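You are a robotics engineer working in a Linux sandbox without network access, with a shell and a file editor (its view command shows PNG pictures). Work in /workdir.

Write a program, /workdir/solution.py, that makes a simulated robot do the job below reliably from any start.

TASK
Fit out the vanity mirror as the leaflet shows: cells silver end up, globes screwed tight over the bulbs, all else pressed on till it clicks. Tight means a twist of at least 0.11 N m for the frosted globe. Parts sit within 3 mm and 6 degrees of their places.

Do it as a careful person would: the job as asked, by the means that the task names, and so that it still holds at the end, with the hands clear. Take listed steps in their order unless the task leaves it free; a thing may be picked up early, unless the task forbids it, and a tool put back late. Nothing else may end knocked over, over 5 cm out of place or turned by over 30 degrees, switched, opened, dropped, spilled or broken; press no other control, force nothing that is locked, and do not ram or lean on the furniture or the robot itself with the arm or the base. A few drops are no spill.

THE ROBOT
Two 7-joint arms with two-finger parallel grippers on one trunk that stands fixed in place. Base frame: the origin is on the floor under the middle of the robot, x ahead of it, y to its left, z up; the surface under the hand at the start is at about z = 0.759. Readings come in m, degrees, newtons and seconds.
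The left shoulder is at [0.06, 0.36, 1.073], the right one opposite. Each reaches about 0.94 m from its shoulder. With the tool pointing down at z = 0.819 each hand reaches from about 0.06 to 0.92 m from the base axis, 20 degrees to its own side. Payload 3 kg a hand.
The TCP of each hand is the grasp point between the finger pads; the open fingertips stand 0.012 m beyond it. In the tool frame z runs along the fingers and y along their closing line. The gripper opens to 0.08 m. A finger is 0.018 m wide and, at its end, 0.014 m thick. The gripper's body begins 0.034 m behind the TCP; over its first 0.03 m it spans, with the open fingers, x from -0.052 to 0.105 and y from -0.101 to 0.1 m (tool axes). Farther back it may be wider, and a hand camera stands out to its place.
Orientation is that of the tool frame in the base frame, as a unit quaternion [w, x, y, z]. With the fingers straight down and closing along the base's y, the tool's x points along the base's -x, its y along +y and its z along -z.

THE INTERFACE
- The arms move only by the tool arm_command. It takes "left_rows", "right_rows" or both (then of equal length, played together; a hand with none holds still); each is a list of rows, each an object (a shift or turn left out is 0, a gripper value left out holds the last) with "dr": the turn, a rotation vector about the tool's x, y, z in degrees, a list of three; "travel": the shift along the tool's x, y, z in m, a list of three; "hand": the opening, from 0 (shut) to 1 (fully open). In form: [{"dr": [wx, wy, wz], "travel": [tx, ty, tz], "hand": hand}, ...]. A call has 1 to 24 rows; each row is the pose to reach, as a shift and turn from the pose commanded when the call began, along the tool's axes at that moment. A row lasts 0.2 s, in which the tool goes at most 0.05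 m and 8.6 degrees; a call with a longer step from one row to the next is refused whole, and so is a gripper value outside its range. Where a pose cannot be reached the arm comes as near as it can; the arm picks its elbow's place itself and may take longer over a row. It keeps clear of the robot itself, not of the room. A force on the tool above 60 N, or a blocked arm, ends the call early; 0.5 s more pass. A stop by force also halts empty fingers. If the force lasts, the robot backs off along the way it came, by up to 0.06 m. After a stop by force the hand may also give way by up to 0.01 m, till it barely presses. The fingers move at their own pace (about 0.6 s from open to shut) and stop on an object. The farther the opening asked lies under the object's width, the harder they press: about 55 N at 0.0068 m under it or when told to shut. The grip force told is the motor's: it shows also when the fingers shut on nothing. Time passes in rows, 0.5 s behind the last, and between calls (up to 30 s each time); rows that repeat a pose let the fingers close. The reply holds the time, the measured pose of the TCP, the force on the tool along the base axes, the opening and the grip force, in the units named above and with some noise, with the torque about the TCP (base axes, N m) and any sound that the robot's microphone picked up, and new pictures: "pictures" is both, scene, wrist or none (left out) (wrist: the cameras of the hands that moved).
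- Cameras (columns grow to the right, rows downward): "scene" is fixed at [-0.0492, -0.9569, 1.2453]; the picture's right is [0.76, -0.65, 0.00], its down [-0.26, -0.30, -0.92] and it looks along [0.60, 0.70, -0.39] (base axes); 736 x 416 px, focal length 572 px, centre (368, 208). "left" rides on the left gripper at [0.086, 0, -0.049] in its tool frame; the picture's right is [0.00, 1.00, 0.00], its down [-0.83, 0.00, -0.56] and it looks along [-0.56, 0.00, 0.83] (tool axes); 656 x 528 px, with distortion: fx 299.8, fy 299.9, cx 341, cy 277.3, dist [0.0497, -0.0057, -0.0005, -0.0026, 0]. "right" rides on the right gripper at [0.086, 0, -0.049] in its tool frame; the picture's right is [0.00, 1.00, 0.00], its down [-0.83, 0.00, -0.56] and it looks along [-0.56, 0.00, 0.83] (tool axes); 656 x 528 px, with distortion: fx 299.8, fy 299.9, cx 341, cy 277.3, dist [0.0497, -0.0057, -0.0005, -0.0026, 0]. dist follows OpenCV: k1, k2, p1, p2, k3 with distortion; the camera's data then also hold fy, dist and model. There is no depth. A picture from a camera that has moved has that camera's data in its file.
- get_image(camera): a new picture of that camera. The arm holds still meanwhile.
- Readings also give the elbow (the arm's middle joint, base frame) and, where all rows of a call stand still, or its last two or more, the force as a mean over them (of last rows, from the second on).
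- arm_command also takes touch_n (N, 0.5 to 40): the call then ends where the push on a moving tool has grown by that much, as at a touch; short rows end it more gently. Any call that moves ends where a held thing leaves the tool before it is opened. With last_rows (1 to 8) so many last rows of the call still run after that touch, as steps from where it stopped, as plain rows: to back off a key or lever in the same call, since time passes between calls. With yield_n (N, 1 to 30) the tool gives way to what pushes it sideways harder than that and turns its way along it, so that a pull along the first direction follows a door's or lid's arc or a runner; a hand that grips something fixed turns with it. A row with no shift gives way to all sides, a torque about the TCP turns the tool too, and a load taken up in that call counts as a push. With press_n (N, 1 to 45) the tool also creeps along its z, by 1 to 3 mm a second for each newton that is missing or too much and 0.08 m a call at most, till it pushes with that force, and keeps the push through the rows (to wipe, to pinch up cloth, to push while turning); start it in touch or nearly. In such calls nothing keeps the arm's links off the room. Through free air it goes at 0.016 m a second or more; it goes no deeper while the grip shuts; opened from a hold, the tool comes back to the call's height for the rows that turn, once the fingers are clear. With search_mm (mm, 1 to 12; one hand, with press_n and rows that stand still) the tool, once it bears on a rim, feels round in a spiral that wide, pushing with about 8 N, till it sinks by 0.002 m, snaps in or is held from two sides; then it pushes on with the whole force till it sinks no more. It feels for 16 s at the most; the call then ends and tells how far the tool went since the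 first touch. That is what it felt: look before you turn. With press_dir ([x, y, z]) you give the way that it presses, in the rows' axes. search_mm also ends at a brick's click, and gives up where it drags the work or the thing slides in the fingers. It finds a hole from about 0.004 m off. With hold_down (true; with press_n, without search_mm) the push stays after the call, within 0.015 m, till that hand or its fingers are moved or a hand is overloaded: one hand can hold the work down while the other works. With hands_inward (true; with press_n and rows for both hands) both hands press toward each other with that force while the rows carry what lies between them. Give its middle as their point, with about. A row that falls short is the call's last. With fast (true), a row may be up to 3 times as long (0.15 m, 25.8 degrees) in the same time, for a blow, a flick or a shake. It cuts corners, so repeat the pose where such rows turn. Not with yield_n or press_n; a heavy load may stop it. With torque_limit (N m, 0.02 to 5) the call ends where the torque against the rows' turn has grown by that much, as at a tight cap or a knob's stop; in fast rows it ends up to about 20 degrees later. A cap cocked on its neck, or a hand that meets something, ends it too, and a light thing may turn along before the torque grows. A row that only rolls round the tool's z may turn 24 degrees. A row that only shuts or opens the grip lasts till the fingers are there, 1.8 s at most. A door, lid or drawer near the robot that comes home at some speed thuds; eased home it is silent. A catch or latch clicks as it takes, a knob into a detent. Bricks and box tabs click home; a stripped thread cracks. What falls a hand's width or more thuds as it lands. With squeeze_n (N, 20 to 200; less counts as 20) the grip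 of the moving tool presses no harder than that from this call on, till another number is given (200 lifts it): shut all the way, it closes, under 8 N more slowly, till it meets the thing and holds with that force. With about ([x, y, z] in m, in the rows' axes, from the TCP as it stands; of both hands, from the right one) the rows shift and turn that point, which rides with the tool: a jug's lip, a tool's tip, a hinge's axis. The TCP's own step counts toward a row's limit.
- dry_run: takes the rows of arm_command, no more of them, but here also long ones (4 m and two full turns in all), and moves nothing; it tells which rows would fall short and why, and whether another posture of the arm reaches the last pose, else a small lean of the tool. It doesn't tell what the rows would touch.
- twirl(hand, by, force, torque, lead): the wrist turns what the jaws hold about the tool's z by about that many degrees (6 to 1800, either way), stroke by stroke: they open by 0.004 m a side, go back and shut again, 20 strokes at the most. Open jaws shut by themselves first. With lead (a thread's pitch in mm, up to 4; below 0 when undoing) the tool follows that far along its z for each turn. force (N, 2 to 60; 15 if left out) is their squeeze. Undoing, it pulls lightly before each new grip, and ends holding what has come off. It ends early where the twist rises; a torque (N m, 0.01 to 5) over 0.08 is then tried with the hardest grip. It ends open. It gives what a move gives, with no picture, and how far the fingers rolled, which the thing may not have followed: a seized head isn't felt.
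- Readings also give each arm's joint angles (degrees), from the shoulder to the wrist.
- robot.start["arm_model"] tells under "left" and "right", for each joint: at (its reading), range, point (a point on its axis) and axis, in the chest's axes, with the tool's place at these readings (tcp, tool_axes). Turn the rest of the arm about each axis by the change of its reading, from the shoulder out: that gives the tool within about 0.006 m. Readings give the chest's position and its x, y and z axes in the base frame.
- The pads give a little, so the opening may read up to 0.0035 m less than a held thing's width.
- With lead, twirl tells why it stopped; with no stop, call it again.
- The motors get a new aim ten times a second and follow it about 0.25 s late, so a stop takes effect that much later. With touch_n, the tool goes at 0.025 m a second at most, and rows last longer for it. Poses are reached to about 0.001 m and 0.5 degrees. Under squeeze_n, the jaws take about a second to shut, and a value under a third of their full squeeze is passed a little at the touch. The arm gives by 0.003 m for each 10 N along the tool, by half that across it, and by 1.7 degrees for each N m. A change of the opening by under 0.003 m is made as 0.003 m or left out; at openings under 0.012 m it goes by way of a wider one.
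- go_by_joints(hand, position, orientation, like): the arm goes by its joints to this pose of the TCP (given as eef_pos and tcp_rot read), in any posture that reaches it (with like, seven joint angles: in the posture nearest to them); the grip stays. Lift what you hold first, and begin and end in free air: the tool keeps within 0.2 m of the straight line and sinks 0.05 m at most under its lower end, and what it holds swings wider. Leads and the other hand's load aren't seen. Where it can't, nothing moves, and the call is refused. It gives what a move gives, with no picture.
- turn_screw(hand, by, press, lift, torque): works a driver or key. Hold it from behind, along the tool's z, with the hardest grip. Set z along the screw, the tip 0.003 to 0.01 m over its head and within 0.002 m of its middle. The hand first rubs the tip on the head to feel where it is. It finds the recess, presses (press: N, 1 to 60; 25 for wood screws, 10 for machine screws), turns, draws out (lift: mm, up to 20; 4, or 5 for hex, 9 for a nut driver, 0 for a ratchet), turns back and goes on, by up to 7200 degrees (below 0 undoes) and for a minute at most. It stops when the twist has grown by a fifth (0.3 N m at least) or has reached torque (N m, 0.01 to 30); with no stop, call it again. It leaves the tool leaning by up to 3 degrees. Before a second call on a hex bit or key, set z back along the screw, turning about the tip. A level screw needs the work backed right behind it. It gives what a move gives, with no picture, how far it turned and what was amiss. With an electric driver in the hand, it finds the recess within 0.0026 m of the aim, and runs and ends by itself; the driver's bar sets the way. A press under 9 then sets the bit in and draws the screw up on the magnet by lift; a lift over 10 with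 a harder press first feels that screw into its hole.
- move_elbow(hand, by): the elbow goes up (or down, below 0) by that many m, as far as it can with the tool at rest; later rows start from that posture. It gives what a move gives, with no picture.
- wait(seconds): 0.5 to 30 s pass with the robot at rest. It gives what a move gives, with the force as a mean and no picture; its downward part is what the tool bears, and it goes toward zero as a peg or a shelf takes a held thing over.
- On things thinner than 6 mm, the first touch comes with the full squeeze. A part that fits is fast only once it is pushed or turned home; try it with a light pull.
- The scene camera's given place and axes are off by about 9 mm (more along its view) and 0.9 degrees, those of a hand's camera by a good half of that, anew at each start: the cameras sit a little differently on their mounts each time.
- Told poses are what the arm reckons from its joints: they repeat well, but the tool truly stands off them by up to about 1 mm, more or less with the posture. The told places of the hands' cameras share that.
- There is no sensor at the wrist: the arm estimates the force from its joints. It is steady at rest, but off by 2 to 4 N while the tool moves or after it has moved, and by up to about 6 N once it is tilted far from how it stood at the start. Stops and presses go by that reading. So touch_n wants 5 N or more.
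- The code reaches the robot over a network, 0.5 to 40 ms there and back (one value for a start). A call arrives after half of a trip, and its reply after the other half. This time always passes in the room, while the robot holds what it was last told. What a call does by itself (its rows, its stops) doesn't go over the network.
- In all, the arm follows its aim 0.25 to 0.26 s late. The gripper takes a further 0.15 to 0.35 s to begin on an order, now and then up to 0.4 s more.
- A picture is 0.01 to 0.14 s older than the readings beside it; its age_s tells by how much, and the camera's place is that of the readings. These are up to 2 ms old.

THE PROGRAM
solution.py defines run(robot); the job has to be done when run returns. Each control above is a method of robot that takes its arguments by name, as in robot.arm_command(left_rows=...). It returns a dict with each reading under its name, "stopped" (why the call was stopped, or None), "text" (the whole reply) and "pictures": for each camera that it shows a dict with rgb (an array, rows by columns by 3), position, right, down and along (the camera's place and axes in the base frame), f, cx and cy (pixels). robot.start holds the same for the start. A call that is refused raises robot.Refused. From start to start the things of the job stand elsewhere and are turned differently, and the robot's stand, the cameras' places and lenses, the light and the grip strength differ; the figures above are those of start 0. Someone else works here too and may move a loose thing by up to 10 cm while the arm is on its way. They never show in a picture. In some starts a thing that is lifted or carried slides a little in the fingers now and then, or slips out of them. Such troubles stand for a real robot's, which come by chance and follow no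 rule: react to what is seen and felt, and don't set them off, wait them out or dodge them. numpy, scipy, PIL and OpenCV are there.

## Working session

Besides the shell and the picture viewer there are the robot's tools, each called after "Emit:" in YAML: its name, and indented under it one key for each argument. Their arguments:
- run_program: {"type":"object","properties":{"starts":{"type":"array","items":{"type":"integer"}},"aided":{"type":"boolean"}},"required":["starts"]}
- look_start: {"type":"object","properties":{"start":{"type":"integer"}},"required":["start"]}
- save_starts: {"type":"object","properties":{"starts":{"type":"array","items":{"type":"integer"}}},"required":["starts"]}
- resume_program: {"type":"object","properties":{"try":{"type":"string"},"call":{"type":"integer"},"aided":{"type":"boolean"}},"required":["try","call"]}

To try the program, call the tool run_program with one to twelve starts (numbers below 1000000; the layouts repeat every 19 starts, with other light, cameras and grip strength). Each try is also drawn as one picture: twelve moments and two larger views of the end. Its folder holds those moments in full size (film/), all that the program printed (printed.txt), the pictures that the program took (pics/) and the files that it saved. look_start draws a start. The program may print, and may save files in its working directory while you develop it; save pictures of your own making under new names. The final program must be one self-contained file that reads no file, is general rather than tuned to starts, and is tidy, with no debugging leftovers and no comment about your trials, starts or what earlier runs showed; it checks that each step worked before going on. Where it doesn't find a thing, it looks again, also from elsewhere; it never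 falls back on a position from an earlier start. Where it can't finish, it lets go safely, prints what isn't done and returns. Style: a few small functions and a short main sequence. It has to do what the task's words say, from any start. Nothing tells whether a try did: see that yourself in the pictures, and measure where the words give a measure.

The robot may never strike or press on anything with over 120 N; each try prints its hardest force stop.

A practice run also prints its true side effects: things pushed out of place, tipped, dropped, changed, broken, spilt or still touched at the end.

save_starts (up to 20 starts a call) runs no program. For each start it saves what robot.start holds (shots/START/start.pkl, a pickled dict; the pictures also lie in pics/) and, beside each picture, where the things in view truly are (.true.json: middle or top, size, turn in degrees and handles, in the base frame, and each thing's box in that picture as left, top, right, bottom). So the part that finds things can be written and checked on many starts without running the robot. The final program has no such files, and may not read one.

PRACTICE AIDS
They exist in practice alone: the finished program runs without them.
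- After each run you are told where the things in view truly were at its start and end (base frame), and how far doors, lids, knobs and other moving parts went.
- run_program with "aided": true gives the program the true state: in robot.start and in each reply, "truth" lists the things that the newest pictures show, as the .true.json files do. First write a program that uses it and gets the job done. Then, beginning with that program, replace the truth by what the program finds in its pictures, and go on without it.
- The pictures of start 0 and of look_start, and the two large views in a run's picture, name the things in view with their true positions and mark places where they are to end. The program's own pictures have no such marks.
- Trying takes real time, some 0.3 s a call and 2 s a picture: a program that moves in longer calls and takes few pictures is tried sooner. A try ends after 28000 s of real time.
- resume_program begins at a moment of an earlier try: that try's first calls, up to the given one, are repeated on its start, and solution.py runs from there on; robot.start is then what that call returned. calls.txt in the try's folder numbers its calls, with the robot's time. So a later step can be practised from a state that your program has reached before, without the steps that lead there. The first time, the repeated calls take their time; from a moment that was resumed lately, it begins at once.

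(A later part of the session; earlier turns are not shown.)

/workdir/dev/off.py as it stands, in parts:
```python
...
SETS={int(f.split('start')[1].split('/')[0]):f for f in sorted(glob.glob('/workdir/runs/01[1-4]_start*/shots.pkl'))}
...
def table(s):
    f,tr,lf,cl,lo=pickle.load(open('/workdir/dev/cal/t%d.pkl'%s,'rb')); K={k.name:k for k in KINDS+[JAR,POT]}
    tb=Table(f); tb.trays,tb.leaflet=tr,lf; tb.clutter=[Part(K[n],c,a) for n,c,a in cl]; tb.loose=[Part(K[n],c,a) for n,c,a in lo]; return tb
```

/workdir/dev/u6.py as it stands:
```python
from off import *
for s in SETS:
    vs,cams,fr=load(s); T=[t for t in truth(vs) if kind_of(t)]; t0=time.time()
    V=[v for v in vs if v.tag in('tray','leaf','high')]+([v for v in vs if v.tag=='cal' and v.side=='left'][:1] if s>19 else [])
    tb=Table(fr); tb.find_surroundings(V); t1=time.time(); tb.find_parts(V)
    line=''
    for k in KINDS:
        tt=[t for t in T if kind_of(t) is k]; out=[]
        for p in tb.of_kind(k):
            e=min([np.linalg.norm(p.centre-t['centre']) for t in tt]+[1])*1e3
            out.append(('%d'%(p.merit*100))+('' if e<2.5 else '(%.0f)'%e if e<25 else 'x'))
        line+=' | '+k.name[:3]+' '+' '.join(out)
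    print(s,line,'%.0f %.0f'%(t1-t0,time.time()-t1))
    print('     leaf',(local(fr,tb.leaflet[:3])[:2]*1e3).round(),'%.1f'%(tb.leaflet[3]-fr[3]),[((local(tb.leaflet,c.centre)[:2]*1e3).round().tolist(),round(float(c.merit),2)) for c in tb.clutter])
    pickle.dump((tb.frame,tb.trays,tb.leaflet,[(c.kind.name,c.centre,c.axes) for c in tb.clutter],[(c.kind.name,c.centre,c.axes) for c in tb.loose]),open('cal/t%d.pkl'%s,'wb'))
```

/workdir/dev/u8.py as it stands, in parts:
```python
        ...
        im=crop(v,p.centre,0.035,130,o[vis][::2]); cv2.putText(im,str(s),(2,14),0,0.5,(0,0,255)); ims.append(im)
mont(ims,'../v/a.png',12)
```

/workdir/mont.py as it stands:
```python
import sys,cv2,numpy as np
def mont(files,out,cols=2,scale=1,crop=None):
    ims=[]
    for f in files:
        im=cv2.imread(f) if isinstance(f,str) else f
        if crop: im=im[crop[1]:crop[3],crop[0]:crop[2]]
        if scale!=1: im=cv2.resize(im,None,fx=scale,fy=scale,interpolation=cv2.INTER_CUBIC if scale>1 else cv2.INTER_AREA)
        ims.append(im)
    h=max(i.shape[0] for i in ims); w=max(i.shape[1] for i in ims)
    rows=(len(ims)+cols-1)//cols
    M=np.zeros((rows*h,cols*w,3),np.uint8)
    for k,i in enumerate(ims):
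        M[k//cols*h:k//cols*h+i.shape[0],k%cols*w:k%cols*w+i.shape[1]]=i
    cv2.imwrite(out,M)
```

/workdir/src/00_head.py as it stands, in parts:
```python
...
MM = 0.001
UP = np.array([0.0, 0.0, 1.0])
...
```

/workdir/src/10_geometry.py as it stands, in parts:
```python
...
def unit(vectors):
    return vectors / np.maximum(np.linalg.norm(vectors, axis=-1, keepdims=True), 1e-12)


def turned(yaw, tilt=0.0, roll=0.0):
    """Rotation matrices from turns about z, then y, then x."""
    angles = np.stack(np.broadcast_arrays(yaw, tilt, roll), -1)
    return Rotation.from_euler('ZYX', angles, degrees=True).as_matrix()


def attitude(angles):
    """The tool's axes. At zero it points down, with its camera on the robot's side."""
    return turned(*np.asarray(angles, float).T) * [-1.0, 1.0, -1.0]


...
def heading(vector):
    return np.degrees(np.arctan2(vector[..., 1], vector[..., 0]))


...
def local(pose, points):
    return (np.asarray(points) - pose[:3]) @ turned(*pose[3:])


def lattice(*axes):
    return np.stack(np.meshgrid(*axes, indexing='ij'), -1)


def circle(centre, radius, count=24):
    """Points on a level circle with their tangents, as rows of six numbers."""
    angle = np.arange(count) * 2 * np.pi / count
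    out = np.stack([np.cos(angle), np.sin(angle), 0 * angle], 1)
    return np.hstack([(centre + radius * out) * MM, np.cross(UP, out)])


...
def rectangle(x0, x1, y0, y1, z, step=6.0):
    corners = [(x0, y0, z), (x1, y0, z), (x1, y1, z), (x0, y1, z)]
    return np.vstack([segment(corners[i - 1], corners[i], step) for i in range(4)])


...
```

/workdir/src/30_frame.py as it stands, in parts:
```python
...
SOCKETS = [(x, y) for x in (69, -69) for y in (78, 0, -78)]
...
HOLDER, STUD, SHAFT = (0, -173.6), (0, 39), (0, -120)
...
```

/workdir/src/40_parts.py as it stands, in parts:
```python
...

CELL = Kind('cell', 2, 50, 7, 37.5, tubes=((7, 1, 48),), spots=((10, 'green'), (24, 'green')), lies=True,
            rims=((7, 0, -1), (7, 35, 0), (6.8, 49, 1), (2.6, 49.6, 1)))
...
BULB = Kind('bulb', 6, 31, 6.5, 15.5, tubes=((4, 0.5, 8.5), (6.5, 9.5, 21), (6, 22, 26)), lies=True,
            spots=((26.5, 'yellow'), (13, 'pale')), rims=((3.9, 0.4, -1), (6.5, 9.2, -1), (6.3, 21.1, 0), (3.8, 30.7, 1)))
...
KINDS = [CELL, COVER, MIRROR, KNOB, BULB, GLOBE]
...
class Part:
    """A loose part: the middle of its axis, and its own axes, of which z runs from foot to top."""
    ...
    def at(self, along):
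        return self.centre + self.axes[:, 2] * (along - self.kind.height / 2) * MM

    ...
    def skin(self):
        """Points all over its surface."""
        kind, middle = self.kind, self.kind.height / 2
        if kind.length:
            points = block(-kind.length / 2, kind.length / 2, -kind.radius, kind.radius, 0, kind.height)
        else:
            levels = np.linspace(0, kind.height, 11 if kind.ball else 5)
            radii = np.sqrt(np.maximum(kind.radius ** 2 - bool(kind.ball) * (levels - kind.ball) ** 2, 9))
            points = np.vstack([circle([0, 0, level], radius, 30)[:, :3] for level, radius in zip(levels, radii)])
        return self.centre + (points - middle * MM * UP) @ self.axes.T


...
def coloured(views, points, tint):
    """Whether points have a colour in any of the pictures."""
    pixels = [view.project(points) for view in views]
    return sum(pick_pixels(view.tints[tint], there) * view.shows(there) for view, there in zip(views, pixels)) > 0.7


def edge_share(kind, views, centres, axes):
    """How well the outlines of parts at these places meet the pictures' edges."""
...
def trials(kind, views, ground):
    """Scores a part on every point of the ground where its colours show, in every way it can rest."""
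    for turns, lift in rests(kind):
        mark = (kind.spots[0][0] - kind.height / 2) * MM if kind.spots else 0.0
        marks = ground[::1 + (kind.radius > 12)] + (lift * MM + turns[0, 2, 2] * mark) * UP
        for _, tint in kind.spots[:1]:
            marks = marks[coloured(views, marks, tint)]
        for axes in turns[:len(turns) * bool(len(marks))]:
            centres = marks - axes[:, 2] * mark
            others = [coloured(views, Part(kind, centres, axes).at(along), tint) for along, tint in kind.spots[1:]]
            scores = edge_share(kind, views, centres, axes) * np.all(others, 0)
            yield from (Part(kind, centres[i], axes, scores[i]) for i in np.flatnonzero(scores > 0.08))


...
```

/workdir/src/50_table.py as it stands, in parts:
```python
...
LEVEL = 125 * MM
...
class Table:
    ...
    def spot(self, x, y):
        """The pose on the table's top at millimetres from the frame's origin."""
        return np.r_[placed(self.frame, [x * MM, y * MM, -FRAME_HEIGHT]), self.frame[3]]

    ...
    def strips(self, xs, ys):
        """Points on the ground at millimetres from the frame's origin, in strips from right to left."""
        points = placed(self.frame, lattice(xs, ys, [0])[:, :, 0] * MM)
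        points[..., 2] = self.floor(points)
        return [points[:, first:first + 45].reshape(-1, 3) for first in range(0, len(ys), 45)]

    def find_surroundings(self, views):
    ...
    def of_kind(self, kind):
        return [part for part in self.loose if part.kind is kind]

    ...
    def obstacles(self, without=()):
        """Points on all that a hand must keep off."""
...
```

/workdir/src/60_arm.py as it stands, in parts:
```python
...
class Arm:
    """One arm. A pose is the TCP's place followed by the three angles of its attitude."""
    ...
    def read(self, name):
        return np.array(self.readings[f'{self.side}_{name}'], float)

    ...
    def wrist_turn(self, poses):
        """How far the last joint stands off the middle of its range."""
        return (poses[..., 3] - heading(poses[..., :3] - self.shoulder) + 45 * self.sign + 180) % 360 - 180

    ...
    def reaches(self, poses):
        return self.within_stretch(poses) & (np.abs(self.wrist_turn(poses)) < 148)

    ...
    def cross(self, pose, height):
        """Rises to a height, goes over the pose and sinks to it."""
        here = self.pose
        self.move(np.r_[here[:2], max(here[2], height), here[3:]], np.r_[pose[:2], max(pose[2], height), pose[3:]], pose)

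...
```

```bash
cd /workdir; python3 - <<'E'
p='src/40_parts.py'; s=open(p).read()
s=s.replace("""            others = [coloured(views, Part(kind, centres, axes).at(along), tint) for along, tint in kind.spots[1:]]
            scores = edge_share(kind, views, centres, axes) * np.all(others, 0)
""","""            parts, scores = Part(kind, centres, axes), edge_share(kind, views, centres, axes)
            for along, tint in () if parts.upright else kind.spots[1:]:
                scores = scores * coloured(views, parts.at(along), tint)
""")
s=s.replace("spots=((10, 'green'), (24, 'green'))","spots=((22, 'green'), (8, 'green'))")
open(p,'w').write(s)
p='src/50_table.py'; s=open(p).read()
s=s.replace("""        return [points[:, first:first + 45].reshape(-1, 3) for first in range(0, len(ys), 45)]
""","""        taken = np.linalg.norm(lattice(xs, ys)[:, :, None] - np.array([*SOCKETS, STUD, SHAFT, HOLDER]), axis=3).min(2) < 18
        return [points[:, first:first + 45][~taken[:, first:first + 45]] for first in range(0, len(ys), 45)]
""")
open(p,'w').write(s)
open('src/70_grasps.py','w').write('''# ---------------------------------------------------------------- grasps
# A grasp is a row of nine numbers: a pose, the width gripped (mm), the spare opening (mm) and a cost.

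TIP, PAD = 12.3, 8.8
ENOUGH_ROOM = 0.8
SPARES = ((12, 0.0), (7, 0.2), (4, 0.4), (2.5, 0.6))


def tip_drop(tilt):
    """How far the fingertips' lowest corner lies under the TCP."""
    return (TIP * np.cos(np.radians(tilt)) + PAD * np.abs(np.sin(np.radians(tilt)))) * MM


def grasp_rows(sites, yaws, tilts, lifts, width):
    """Every mix of the choices; all but the yaws come with their costs. A site is where the tips come down to."""
    return np.array([[*site + (tip_drop(tilt) + lift * MM) * UP, yaw, tilt, 0, width, spare, a + abs(tilt) / 25 + b + c]
                     for (site, a), yaw, tilt, (lift, b), (spare, c)
                     in itertools.product(sites, yaws, tilts, lifts, SPARES)])


def standing_grasps(part, tilts=(0,)):
    kind, sites, lifts = part.kind, [(part.at(part.kind.hold), 0)], ((0, 0), (3.5, 0.7))
    if not kind.length:
        return grasp_rows(sites, np.arange(0, 360, 10), tilts, lifts, 2 * kind.radius)
    yaws = heading(part.axes[:, 0]) + np.array([0, 180])
    return np.vstack([grasp_rows(sites, yaws, tilts, lifts, 2 * kind.radius),
                      grasp_rows([(sites[0][0], 1)], yaws + 90, tilts, lifts, kind.length)])


def giving_grasps(part):
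    """Grasps across a lying part near its foot, which leave its top free for the other hand."""
    sites = [(part.at(along) - part.kind.radius * MM * UP, abs(along - 5) / 4) for along in (3.5, 5, 6.5)]
    return grasp_rows(sites, [heading(part.axes[:, 2])], [0], ((1.5, 0), (3, 0.8)), 2 * part.kind.radius)


def moving_grasps(part):
    """All grasps by which a part can be carried to another spot."""
    kind, tilts = part.kind, (-15, 0, 15, 30)
    if part.upright:
        return standing_grasps(part, tilts)
    yaws, under = heading(part.axes[:, 2]) + np.array([0, 180]), kind.radius * MM * UP
    lifts = ((1.5, 0), (3, 0.5), (4.5, 1.5))
    along = [(part.at(share * kind.height) - under, 2 * abs(share - 0.55)) for share in np.arange(0.15, 1, 0.1)]
    beside = [(part.centre - under + shift * MM * unit(np.cross(UP, part.axes[:, 2])), 1 + abs(shift) / 5)
              for shift in (-6, -3, 0, 3, 6)]
    return np.vstack([grasp_rows(along, yaws, tilts, lifts, 2 * kind.radius),
                      grasp_rows(beside, yaws + 90, tilts, lifts[:2], kind.height)])


def outside(*overhangs):
    """The distance to a box from how far a point lies beyond each of its sides; below zero inside."""
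    return np.sqrt(sum(np.maximum(each, 0) ** 2 for each in overhangs)) + np.minimum(np.maximum.reduce(overhangs), 0)


def room(arm, grasps, obstacles):
    """How many millimetres the hand has to spare as it comes along its axis and shuts."""
    reach = np.linalg.norm((obstacles - grasps[:, :3].mean(0))[:, :2], axis=1) - np.ptp(grasps[:, :2], axis=0).max()
    rise = obstacles[:, 2] - grasps[:, 2].min()
    near, high = obstacles[(reach < 0.07) & (rise > -0.025)], obstacles[(reach < 0.14 + rise) & (rise > -0.003)]
    rooms = []
    for batch in np.array_split(grasps, len(grasps) // 100 + 1):
        tcp, axes, half, spare = batch[:, None, :3], attitude(batch[:, 3:6]), batch[:, 6:7] / 2, batch[:, 7:8] / 2
        x, y, z = np.moveaxis((near - tcp) @ axes / MM, 2, 0)
        back = np.clip((TIP - z) / 34, 0, 1)
        fingers = outside(np.abs(x) - 9 - 2 * back, np.abs(y) - half - spare - 14 - 12.5 * back, z - TIP)
        x, y, z = np.moveaxis((high - tcp) @ axes / MM, 2, 0)
        body = np.minimum(outside(np.abs(x) - 32, np.abs(y) - 101, z + 34),
                          outside(np.abs(x - 26.5) - 78.5, np.abs(y) - 30, z + 34))
        wrist = np.linalg.norm(high - arm.wrist(batch[:, :6])[:, None], axis=2) / MM - 100
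        gaps = np.hstack([fingers, (body - 2) / 1.5, wrist / 5, spare])
        rooms.append(gaps.min(1))
    return np.concatenate(rooms)


def backed(poses, distance):
    """The poses drawn back along the tool's axis."""
    shift = attitude(poses[..., 3:6])[..., 2] * np.asarray(distance)[..., None]
    return np.concatenate([poses[..., :3] - shift, poses[..., 3:6]], -1)


def raised(poses, height):
    """The poses drawn back along the tool's axis up to a height."""
    return backed(poses, np.maximum(height - poses[..., 2], 0) / -attitude(poses[..., 3:6])[..., 2, 2])


def ranked(arm, grasps, table, without):
    """Those grasps that the arm reaches and has room for, best first; the last number is now their worth."""
    grasps = grasps[arm.reaches(grasps[:, :6]) & arm.reaches(raised(grasps, table.top + LEVEL))]
    if not len(grasps):
        return grasps
    rooms = room(arm, grasps, table.obstacles(without))
    worth = 2 * np.minimum(rooms, 2) + np.minimum(rooms, 6) / 4 - grasps[:, 8] - (arm.wrist_turn(grasps) / 150) ** 2
    order = np.argsort(-worth)
    return np.c_[grasps[:, :8], worth][order][rooms[order] > ENOUGH_ROOM]


''')
E
cd dev; python3 u6.py | grep -v leaf | cut -c1-110; cat > u11.py <<'E'
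from off import *
L,R=Arm(None,'left',{}),Arm(None,'right',{})
def d(g): return '%.1f'%g[0,8]+('t%d'%g[0,4] if g[0,4] else '')+('e' if g[0,6]==31 else '') if len(g) else '-'
for s in SETS:
    tb=table(s); line=''; t0=time.time()
    for k in KINDS:
        line+=' |'+k.name[:2]
        for p in tb.of_kind(k):
            gone=[q for q in tb.loose if KINDS.index(q.kind)<KINDS.index(k)]+[p]
            g=ranked(L,standing_grasps(p),tb,gone) if p.upright else ranked(R,giving_grasps(p),tb,gone)
            if len(g): line+=' '+d(g); continue
            m=[ranked(a,moving_grasps(p),tb,gone) for a in (L,R)]
            line+=' (%s,%s)'%(d(m[0]),d(m[1]))
            if not len(m[0])+len(m[1]): line+='!!%s'%(local(tb.frame,p.centre)[:2]*1e3).round()+str([d(ranked(a,moving_grasps(p),tb,tb.loose)) for a in (L,R)])
    print(s,line,'%.0fs'%(time.time()-t0))
E
python3 u11.py
```

```text
20  | cel 78 66 | cov 83 | mag 73x | kno 90 | bul 87 80 75 74 70 67 | glo 99 95 92 92 92 88 3 11
24  | cel 71 65 | cov 74 | mag 67x | kno 60 | bul 77 77 74 68 63 60 | glo 96 95 92 89 88 79 3 12
19  | cel 76 75 | cov 83 | mag 72x | kno 75 | bul 87 84 76 74 69 59 | glo 100 95 94 94 91 88 2 10
21  | cel 84 63 | cov 83 | mag 63x | kno 81 | bul 83 79 78 76 63 60 | glo 99 96 94 92 88 87 2 12
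22  | cel 71 68 | cov 81 | mag 72 | kno 65 | bul 79 79 71 69 69 49 | glo 100 94 92 87 86 73 2 13
25  | cel 66 57 | cov 80 | mag 69x | kno 91x | bul 78 75 75 74 73 53 | glo 99 95 93 91 88 81 2 11
28  | cel 68 66 | cov 81 | mag 66x | kno 78x | bul 83 76 75 74 61 55 | glo 96 93 90 87 86 86 2 9
29  | cel 83 68 | cov 79 | mag 72x | kno 72x | bul 90 81 77 76 75 75 | glo 98 98 96 92 92 86 2 13
31  | cel 60 59 | cov 86 | mag 65 | kno 81 | bul 81 78 76 72 72 65 | glo 100 94 93 90 89 79 2 11
34  | cel 65 64 | cov 80 | mag 62 | kno 61 | bul 85 81 70 69 66 65 | glo 98 95 94 91 90 85 2 11
36  | cel 59 54 | cov 78 | mag 77 | kno 86 | bul 91 83 81 78 64 59 | glo 100 96 88 86 82 72 2 13
37  | cel 68 56 | cov 79 | mag 70 | kno 73 | bul 85 80 75 74 73 72 | glo 95 92 90 90 90 83 2 12
0  | cel 68 68 | cov 78 | mag 53x | kno 76 | bul 81 78 74 66 66 60 | glo 98 97 88 88 88 82 2 12
1  | cel 74 56 | cov 76 | mag 66 | kno 71 | bul 81 79 79 78 74 63 | glo 97 95 95 90 89 81 2 14
20  |ce 5.5 5.5 |co 5.4 |ma 4.8 |kn 3.1 |bu (4.8,4.8) (1.7t30,-) (-,-)!![102. 272.]['-', '-'] (-,-)!![ -35. -225.]['-', '-'] (-,-)!![-73. 141.]['-', '-'] 5.5 |gl 5.5 5.2 5.4 5.5 5.5 5.5 1s
24  |ce 5.5 5.5 |co 5.4 |ma 5.3 |kn 1.1 |bu (-,-)!![ -39. -257.]['-', '-'] (-,-)!![ 69. 361.]['-', '-'] (5.0,3.8t30) (4.4e,-) (1.4t-15,-) (-,-)!![-73. 163.]['-', '-'] |gl 5.5 5.5 5.5 5.5 5.5 5.5 1s
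19  |ce 5.5 5.5 |co 5.3 |ma (2.6t15,4.1t15) |kn (0.5t30,0.7t15) |bu (-,-)!![ -61. -334.]['-', '-'] (4.6,4.5) (2.5e,4.1e) (3.5,-) (-,-)!![ 27. 131.]['-', '-'] 5.5 |gl 5.5 5.5 5.5 5.5 (3.9t-15,3.1t-15) 5.5 2s
21  |ce 5.5 5.5 |co 5.4 |ma (-,4.3t30) |kn (-,-)!![ -85. -490.]['-', '-'] |bu (0.1t30,-) (3.8e,-) (2.7t-15,-) (-,2.7e) (-,-)!![ -42. -232.]['-', '-'] (-,-)!![ -52. -336.]['-', '-0.5t30e'] |gl 5.5 5.5 5.5 (4.8t-15,5.5) (0.8t30,3.8) 5.5 2s
22  |ce 5.5 5.5 |co 5.4 |ma 4.4 |kn (3.1t15,3.1t-15) |bu (3.5,3.5) (3.9t15e,3.9e) (-1.5t30,-1.6t30) (-,-)!![-43. 388.]['-', '-'] (-,-)!![-50. 176.]['-', '-'] (-,-)!![ 124. -487.]['-', '-'] |gl 5.5 5.5 5.5 5.3 5.5 5.5 2s
25  |ce 5.5 5.5 |co 5.4 |ma 5.1 |kn 5.4 |bu (-,-)!![ 113. -333.]['-2.3t30e', '-2.0t30e'] (-,-)!![-95. 219.]['-', '-'] (-,-)!![ -33. -365.]['-', '-'] (2.3e,-) (-,-)!![  94. -455.]['-', '-'] (-,-)!![ 10. 158.]['1.1t-15', '-'] |gl 5.2 5.5 5.5 5.5 3.4 5.5 1s
28  |ce 5.5 5.5 |co 5.4 |ma 4.8 |kn 1.5 |bu (-0.9t-15,-) (4.9,4.9) (3.8t15e,-) (3.3e,3.3e) (0.2t15e,0.2t15e) (-,-)!![-87. 372.]['-', '-'] |gl 5.5 5.5 5.3 5.4 5.5 5.5 1s
29  |ce 5.5 5.5 |co 5.4 |ma 4.6 |kn 4.0 |bu (1.4t30,2.1t30) (4.7,-) (4.6,-) (-1.5t-15,-0.8t15) (-,-)!![ 111. -224.]['-', '-'] (-,-)!![-103.  234.]['-', '-'] |gl 5.5 5.5 5.5 5.5 5.5 5.5 1s
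31  |ce 5.5 5.5 |co 5.4 |ma (2.7t15,4.3t30) |kn (3.9t30,3.8t30) |bu (-,-)!![ -84. -341.]['-', '-'] (-,-)!![  92. -448.]['-', '-'] (-,-)!![ 53. 144.]['-', '-'] (3.3e,-) (-,0.2t30) (2.5e,-) |gl 5.5 5.5 5.5 5.5 (3.2t-15,4.4) 5.4 1s
34  |ce 5.5 5.5 |co 5.4 |ma (-,4.2t15) |kn (2.3t30,2.1t30) |bu 3.2 (3.4,-) (-,-)!![105. 274.]['-', '-'] (-,-)!![  55. -234.]['2.2e', '2.1e'] (2.9t-15,2.2t-15) (-,-)!![ 73. 136.]['-', '-'] |gl 5.5 5.5 5.5 5.5 (4.5t-15,4.2) 5.5 1s
36  |ce 5.5 5.5 |co 5.4 |ma 4.3 |kn 5.4 |bu (-,-)!![ -56. -468.]['-', '-'] (4.7,4.7) (-,-)!![ -49. -240.]['-', '-'] (0.3t30,-) (-,-)!![-25. 215.]['-1.5t15', '-'] 3.5 |gl 5.5 5.5 (3.2t-15,3.9t30) 5.5 5.5 5.5 1s
37  |ce 5.5 5.5 |co 5.4 |ma (-,4.1t15) |kn (1.3t30,1.6t30) |bu (-,-)!![  61. -463.]['-', '-'] (4.5e,-) 4.4 (2.3,2.5) 5.0 (-,-)!![ 85. 236.]['-', '-'] |gl 5.5 5.5 5.5 (-,4.2) 5.5 5.5 1s
0  |ce 5.5 5.5 |co 5.4 |ma (2.7t15,4.1t15) |kn 2.6 |bu (-,-)!![ -62. -334.]['-', '-'] (2.5e,4.0e) (4.6,4.5) (3.2,-) (-,-)!![ 27. 131.]['-', '-'] 5.5 |gl 5.5 5.5 5.5 (4.1t-15,3.3t-15) 5.5 5.5 1s
1  |ce 5.5 5.5 |co 5.4 |ma 4.8 |kn 1.2 |bu (-,-)!![-72. 141.]['-', '-'] (-,-)!![103. 279.]['-', '-'] (1.9t30,-2.6t30e) (4.7,4.7) (-,-)!![ -36. -225.]['-', '-'] 5.5 |gl 5.5 5.4 4.6 5.5 5.5 5.5 2s
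```

```bash
cd /workdir; python3 - <<'E'
p='src/40_parts.py'; s=open(p).read()
a=s.index("            levels = np.linspace(0, kind.height, 11 if"); b=s.index("            points = np.vstack([circle([0, 0, level]")
s=s[:a]+'''            levels, tubes = np.linspace(0, kind.height, 11), np.array(kind.tubes or [(kind.radius, 0, 1)])
            radii = np.interp(levels, tubes[:, 1:].ravel(), tubes[:, 0].repeat(2))
            if kind.ball:
                radii = np.sqrt(np.maximum(kind.radius ** 2 - (levels - kind.ball) ** 2, radii ** 2 * (levels < kind.ball)))
'''+s[b:]
open(p,'w').write(s)
p='src/70_grasps.py'; s=open(p).read()
a=s.index("def moving_grasps"); b=s.index("def outside")
s=s[:a]+'''def moving_grasps(part):
    """All grasps by which a part can be carried to another spot; a lying one may be taken askew or by its ends."""
    tilts, rows = (-15, 0, 15, 30), []
    if part.upright:
        return standing_grasps(part, tilts)
    for askew in range(-75, 91, 15):
        yaw, column = heading(part.axes[:, 2]) + askew, abs(askew) // 15
        x, y, _ = ((part.skin - part.centre) @ turned(yaw) / MM).T
        lifts = ((1.5, 0), (3, 0.5), (4.5, 1.5), (6.5, 5 if column < 4 else 3))
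        for share in (-1, -0.5, 0, 0.5, 1):
            shift = share * (12, 9, 7, 1.5, 3, 4.5, 6)[column]
            between = y[np.abs(x - shift) < PAD + 1]
            site = part.centre + turned(yaw) @ [shift, (between.min() + between.max()) / 2, -part.kind.radius] * MM
            cost = (0, 1, 2.5, 3.5, 2.5, 1.5, 1)[column] + share ** 2
            rows.append(grasp_rows([(site, cost)], [yaw, yaw + 180], tilts, lifts, np.ptp(between)))
    return np.vstack(rows)


'''+s[b:]
open(p,'w').write(s)
E
cd dev; cat > u12.py <<'E'
from off import *
L,R=Arm(None,'left',{}),Arm(None,'right',{}); ims=[]
def tile(tb,p,g,gone,txt):
    im=np.full((200,200,3),255,np.uint8); k=1800
    U=lambda P:np.round(100+(P-p.centre)[:,[1,0]]*k).astype(int)
    O=tb.obstacles(gone); O=O[np.argsort(O[:,2])]
    for u,h in zip(U(O),(O[:,2]-p.centre[2])*1e3+6.5):
        if abs(u).max()<300: cv2.circle(im,tuple(map(int,u)),1,(0,180,0) if h<6.2 else (255,0,0) if h<14 else (0,0,0),-1)
    for u in U(p.skin): cv2.circle(im,tuple(map(int,u)),1,(0,200,255),-1)
    if g is not None:
        for sd in (-1,1):
            c=np.array([[x,sd*(g[6]/2+g[7]/2+y),TIP] for x,y in((-9,0),(9,0),(9,14),(-9,14))])*MM@attitude(g[3:6]).T+g[:3]
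            cv2.polylines(im,[U(c)],True,(0,0,255),1)
        txt+=' %.1f t%d l%.1f'%(g[8],g[4],(g[2]-tip_drop(g[4])-p.centre[2])*1e3+6.5)
    cv2.putText(im,txt,(2,12),0,0.42,(150,0,150)); cv2.rectangle(im,(0,0),(199,199),(0,0,0)); return im
W=[]
for s in SETS:
    if s<19: continue
    tb=table(s); t0=time.time()
    for p in tb.of_kind(BULB):
        if p.upright: continue
        gone=[q for q in tb.loose if KINDS.index(q.kind)<4]+[p]
        if len(ranked(R,giving_grasps(p),tb,gone)): W.append(9); continue
        m=np.vstack([ranked(a,moving_grasps(p),tb,gone) for a in (L,R)]); g=m[m[:,8].argmax()] if len(m) else None
        W.append(-9 if g is None else g[8])
        if g is None or g[8]<1.5: ims.append(tile(tb,p,g,gone,str(s)))
print(np.sort(W).round(1),time.time()-t0)
mont(ims,'../v/a.png',8)
E
python3 u12.py
```

```text
[-9.  -9.  -9.  -5.9 -4.  -3.9 -3.1 -2.7 -2.3 -2.3 -1.8 -1.8 -1.5 -1.3 -1.2 -1.1 -1.  -0.9 -0.3 -0.3 -0.3 -0.2  0.   0.1  0.7  1.1  1.4  1.5  1.6  1.7  1.7  1.7  1.9  1.9  2.   2.   2.   2.3  2.3
  2.5  2.7  2.7  2.8  2.8  2.9  2.9  3.   3.2  3.4  3.5  3.5  3.5  3.8  3.8  3.8  3.9  4.1  4.3  4.4  4.5  4.6  4.7  4.7  4.8  4.8  5.   9.   9.   9.   9. ] 3.148827075958252
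```

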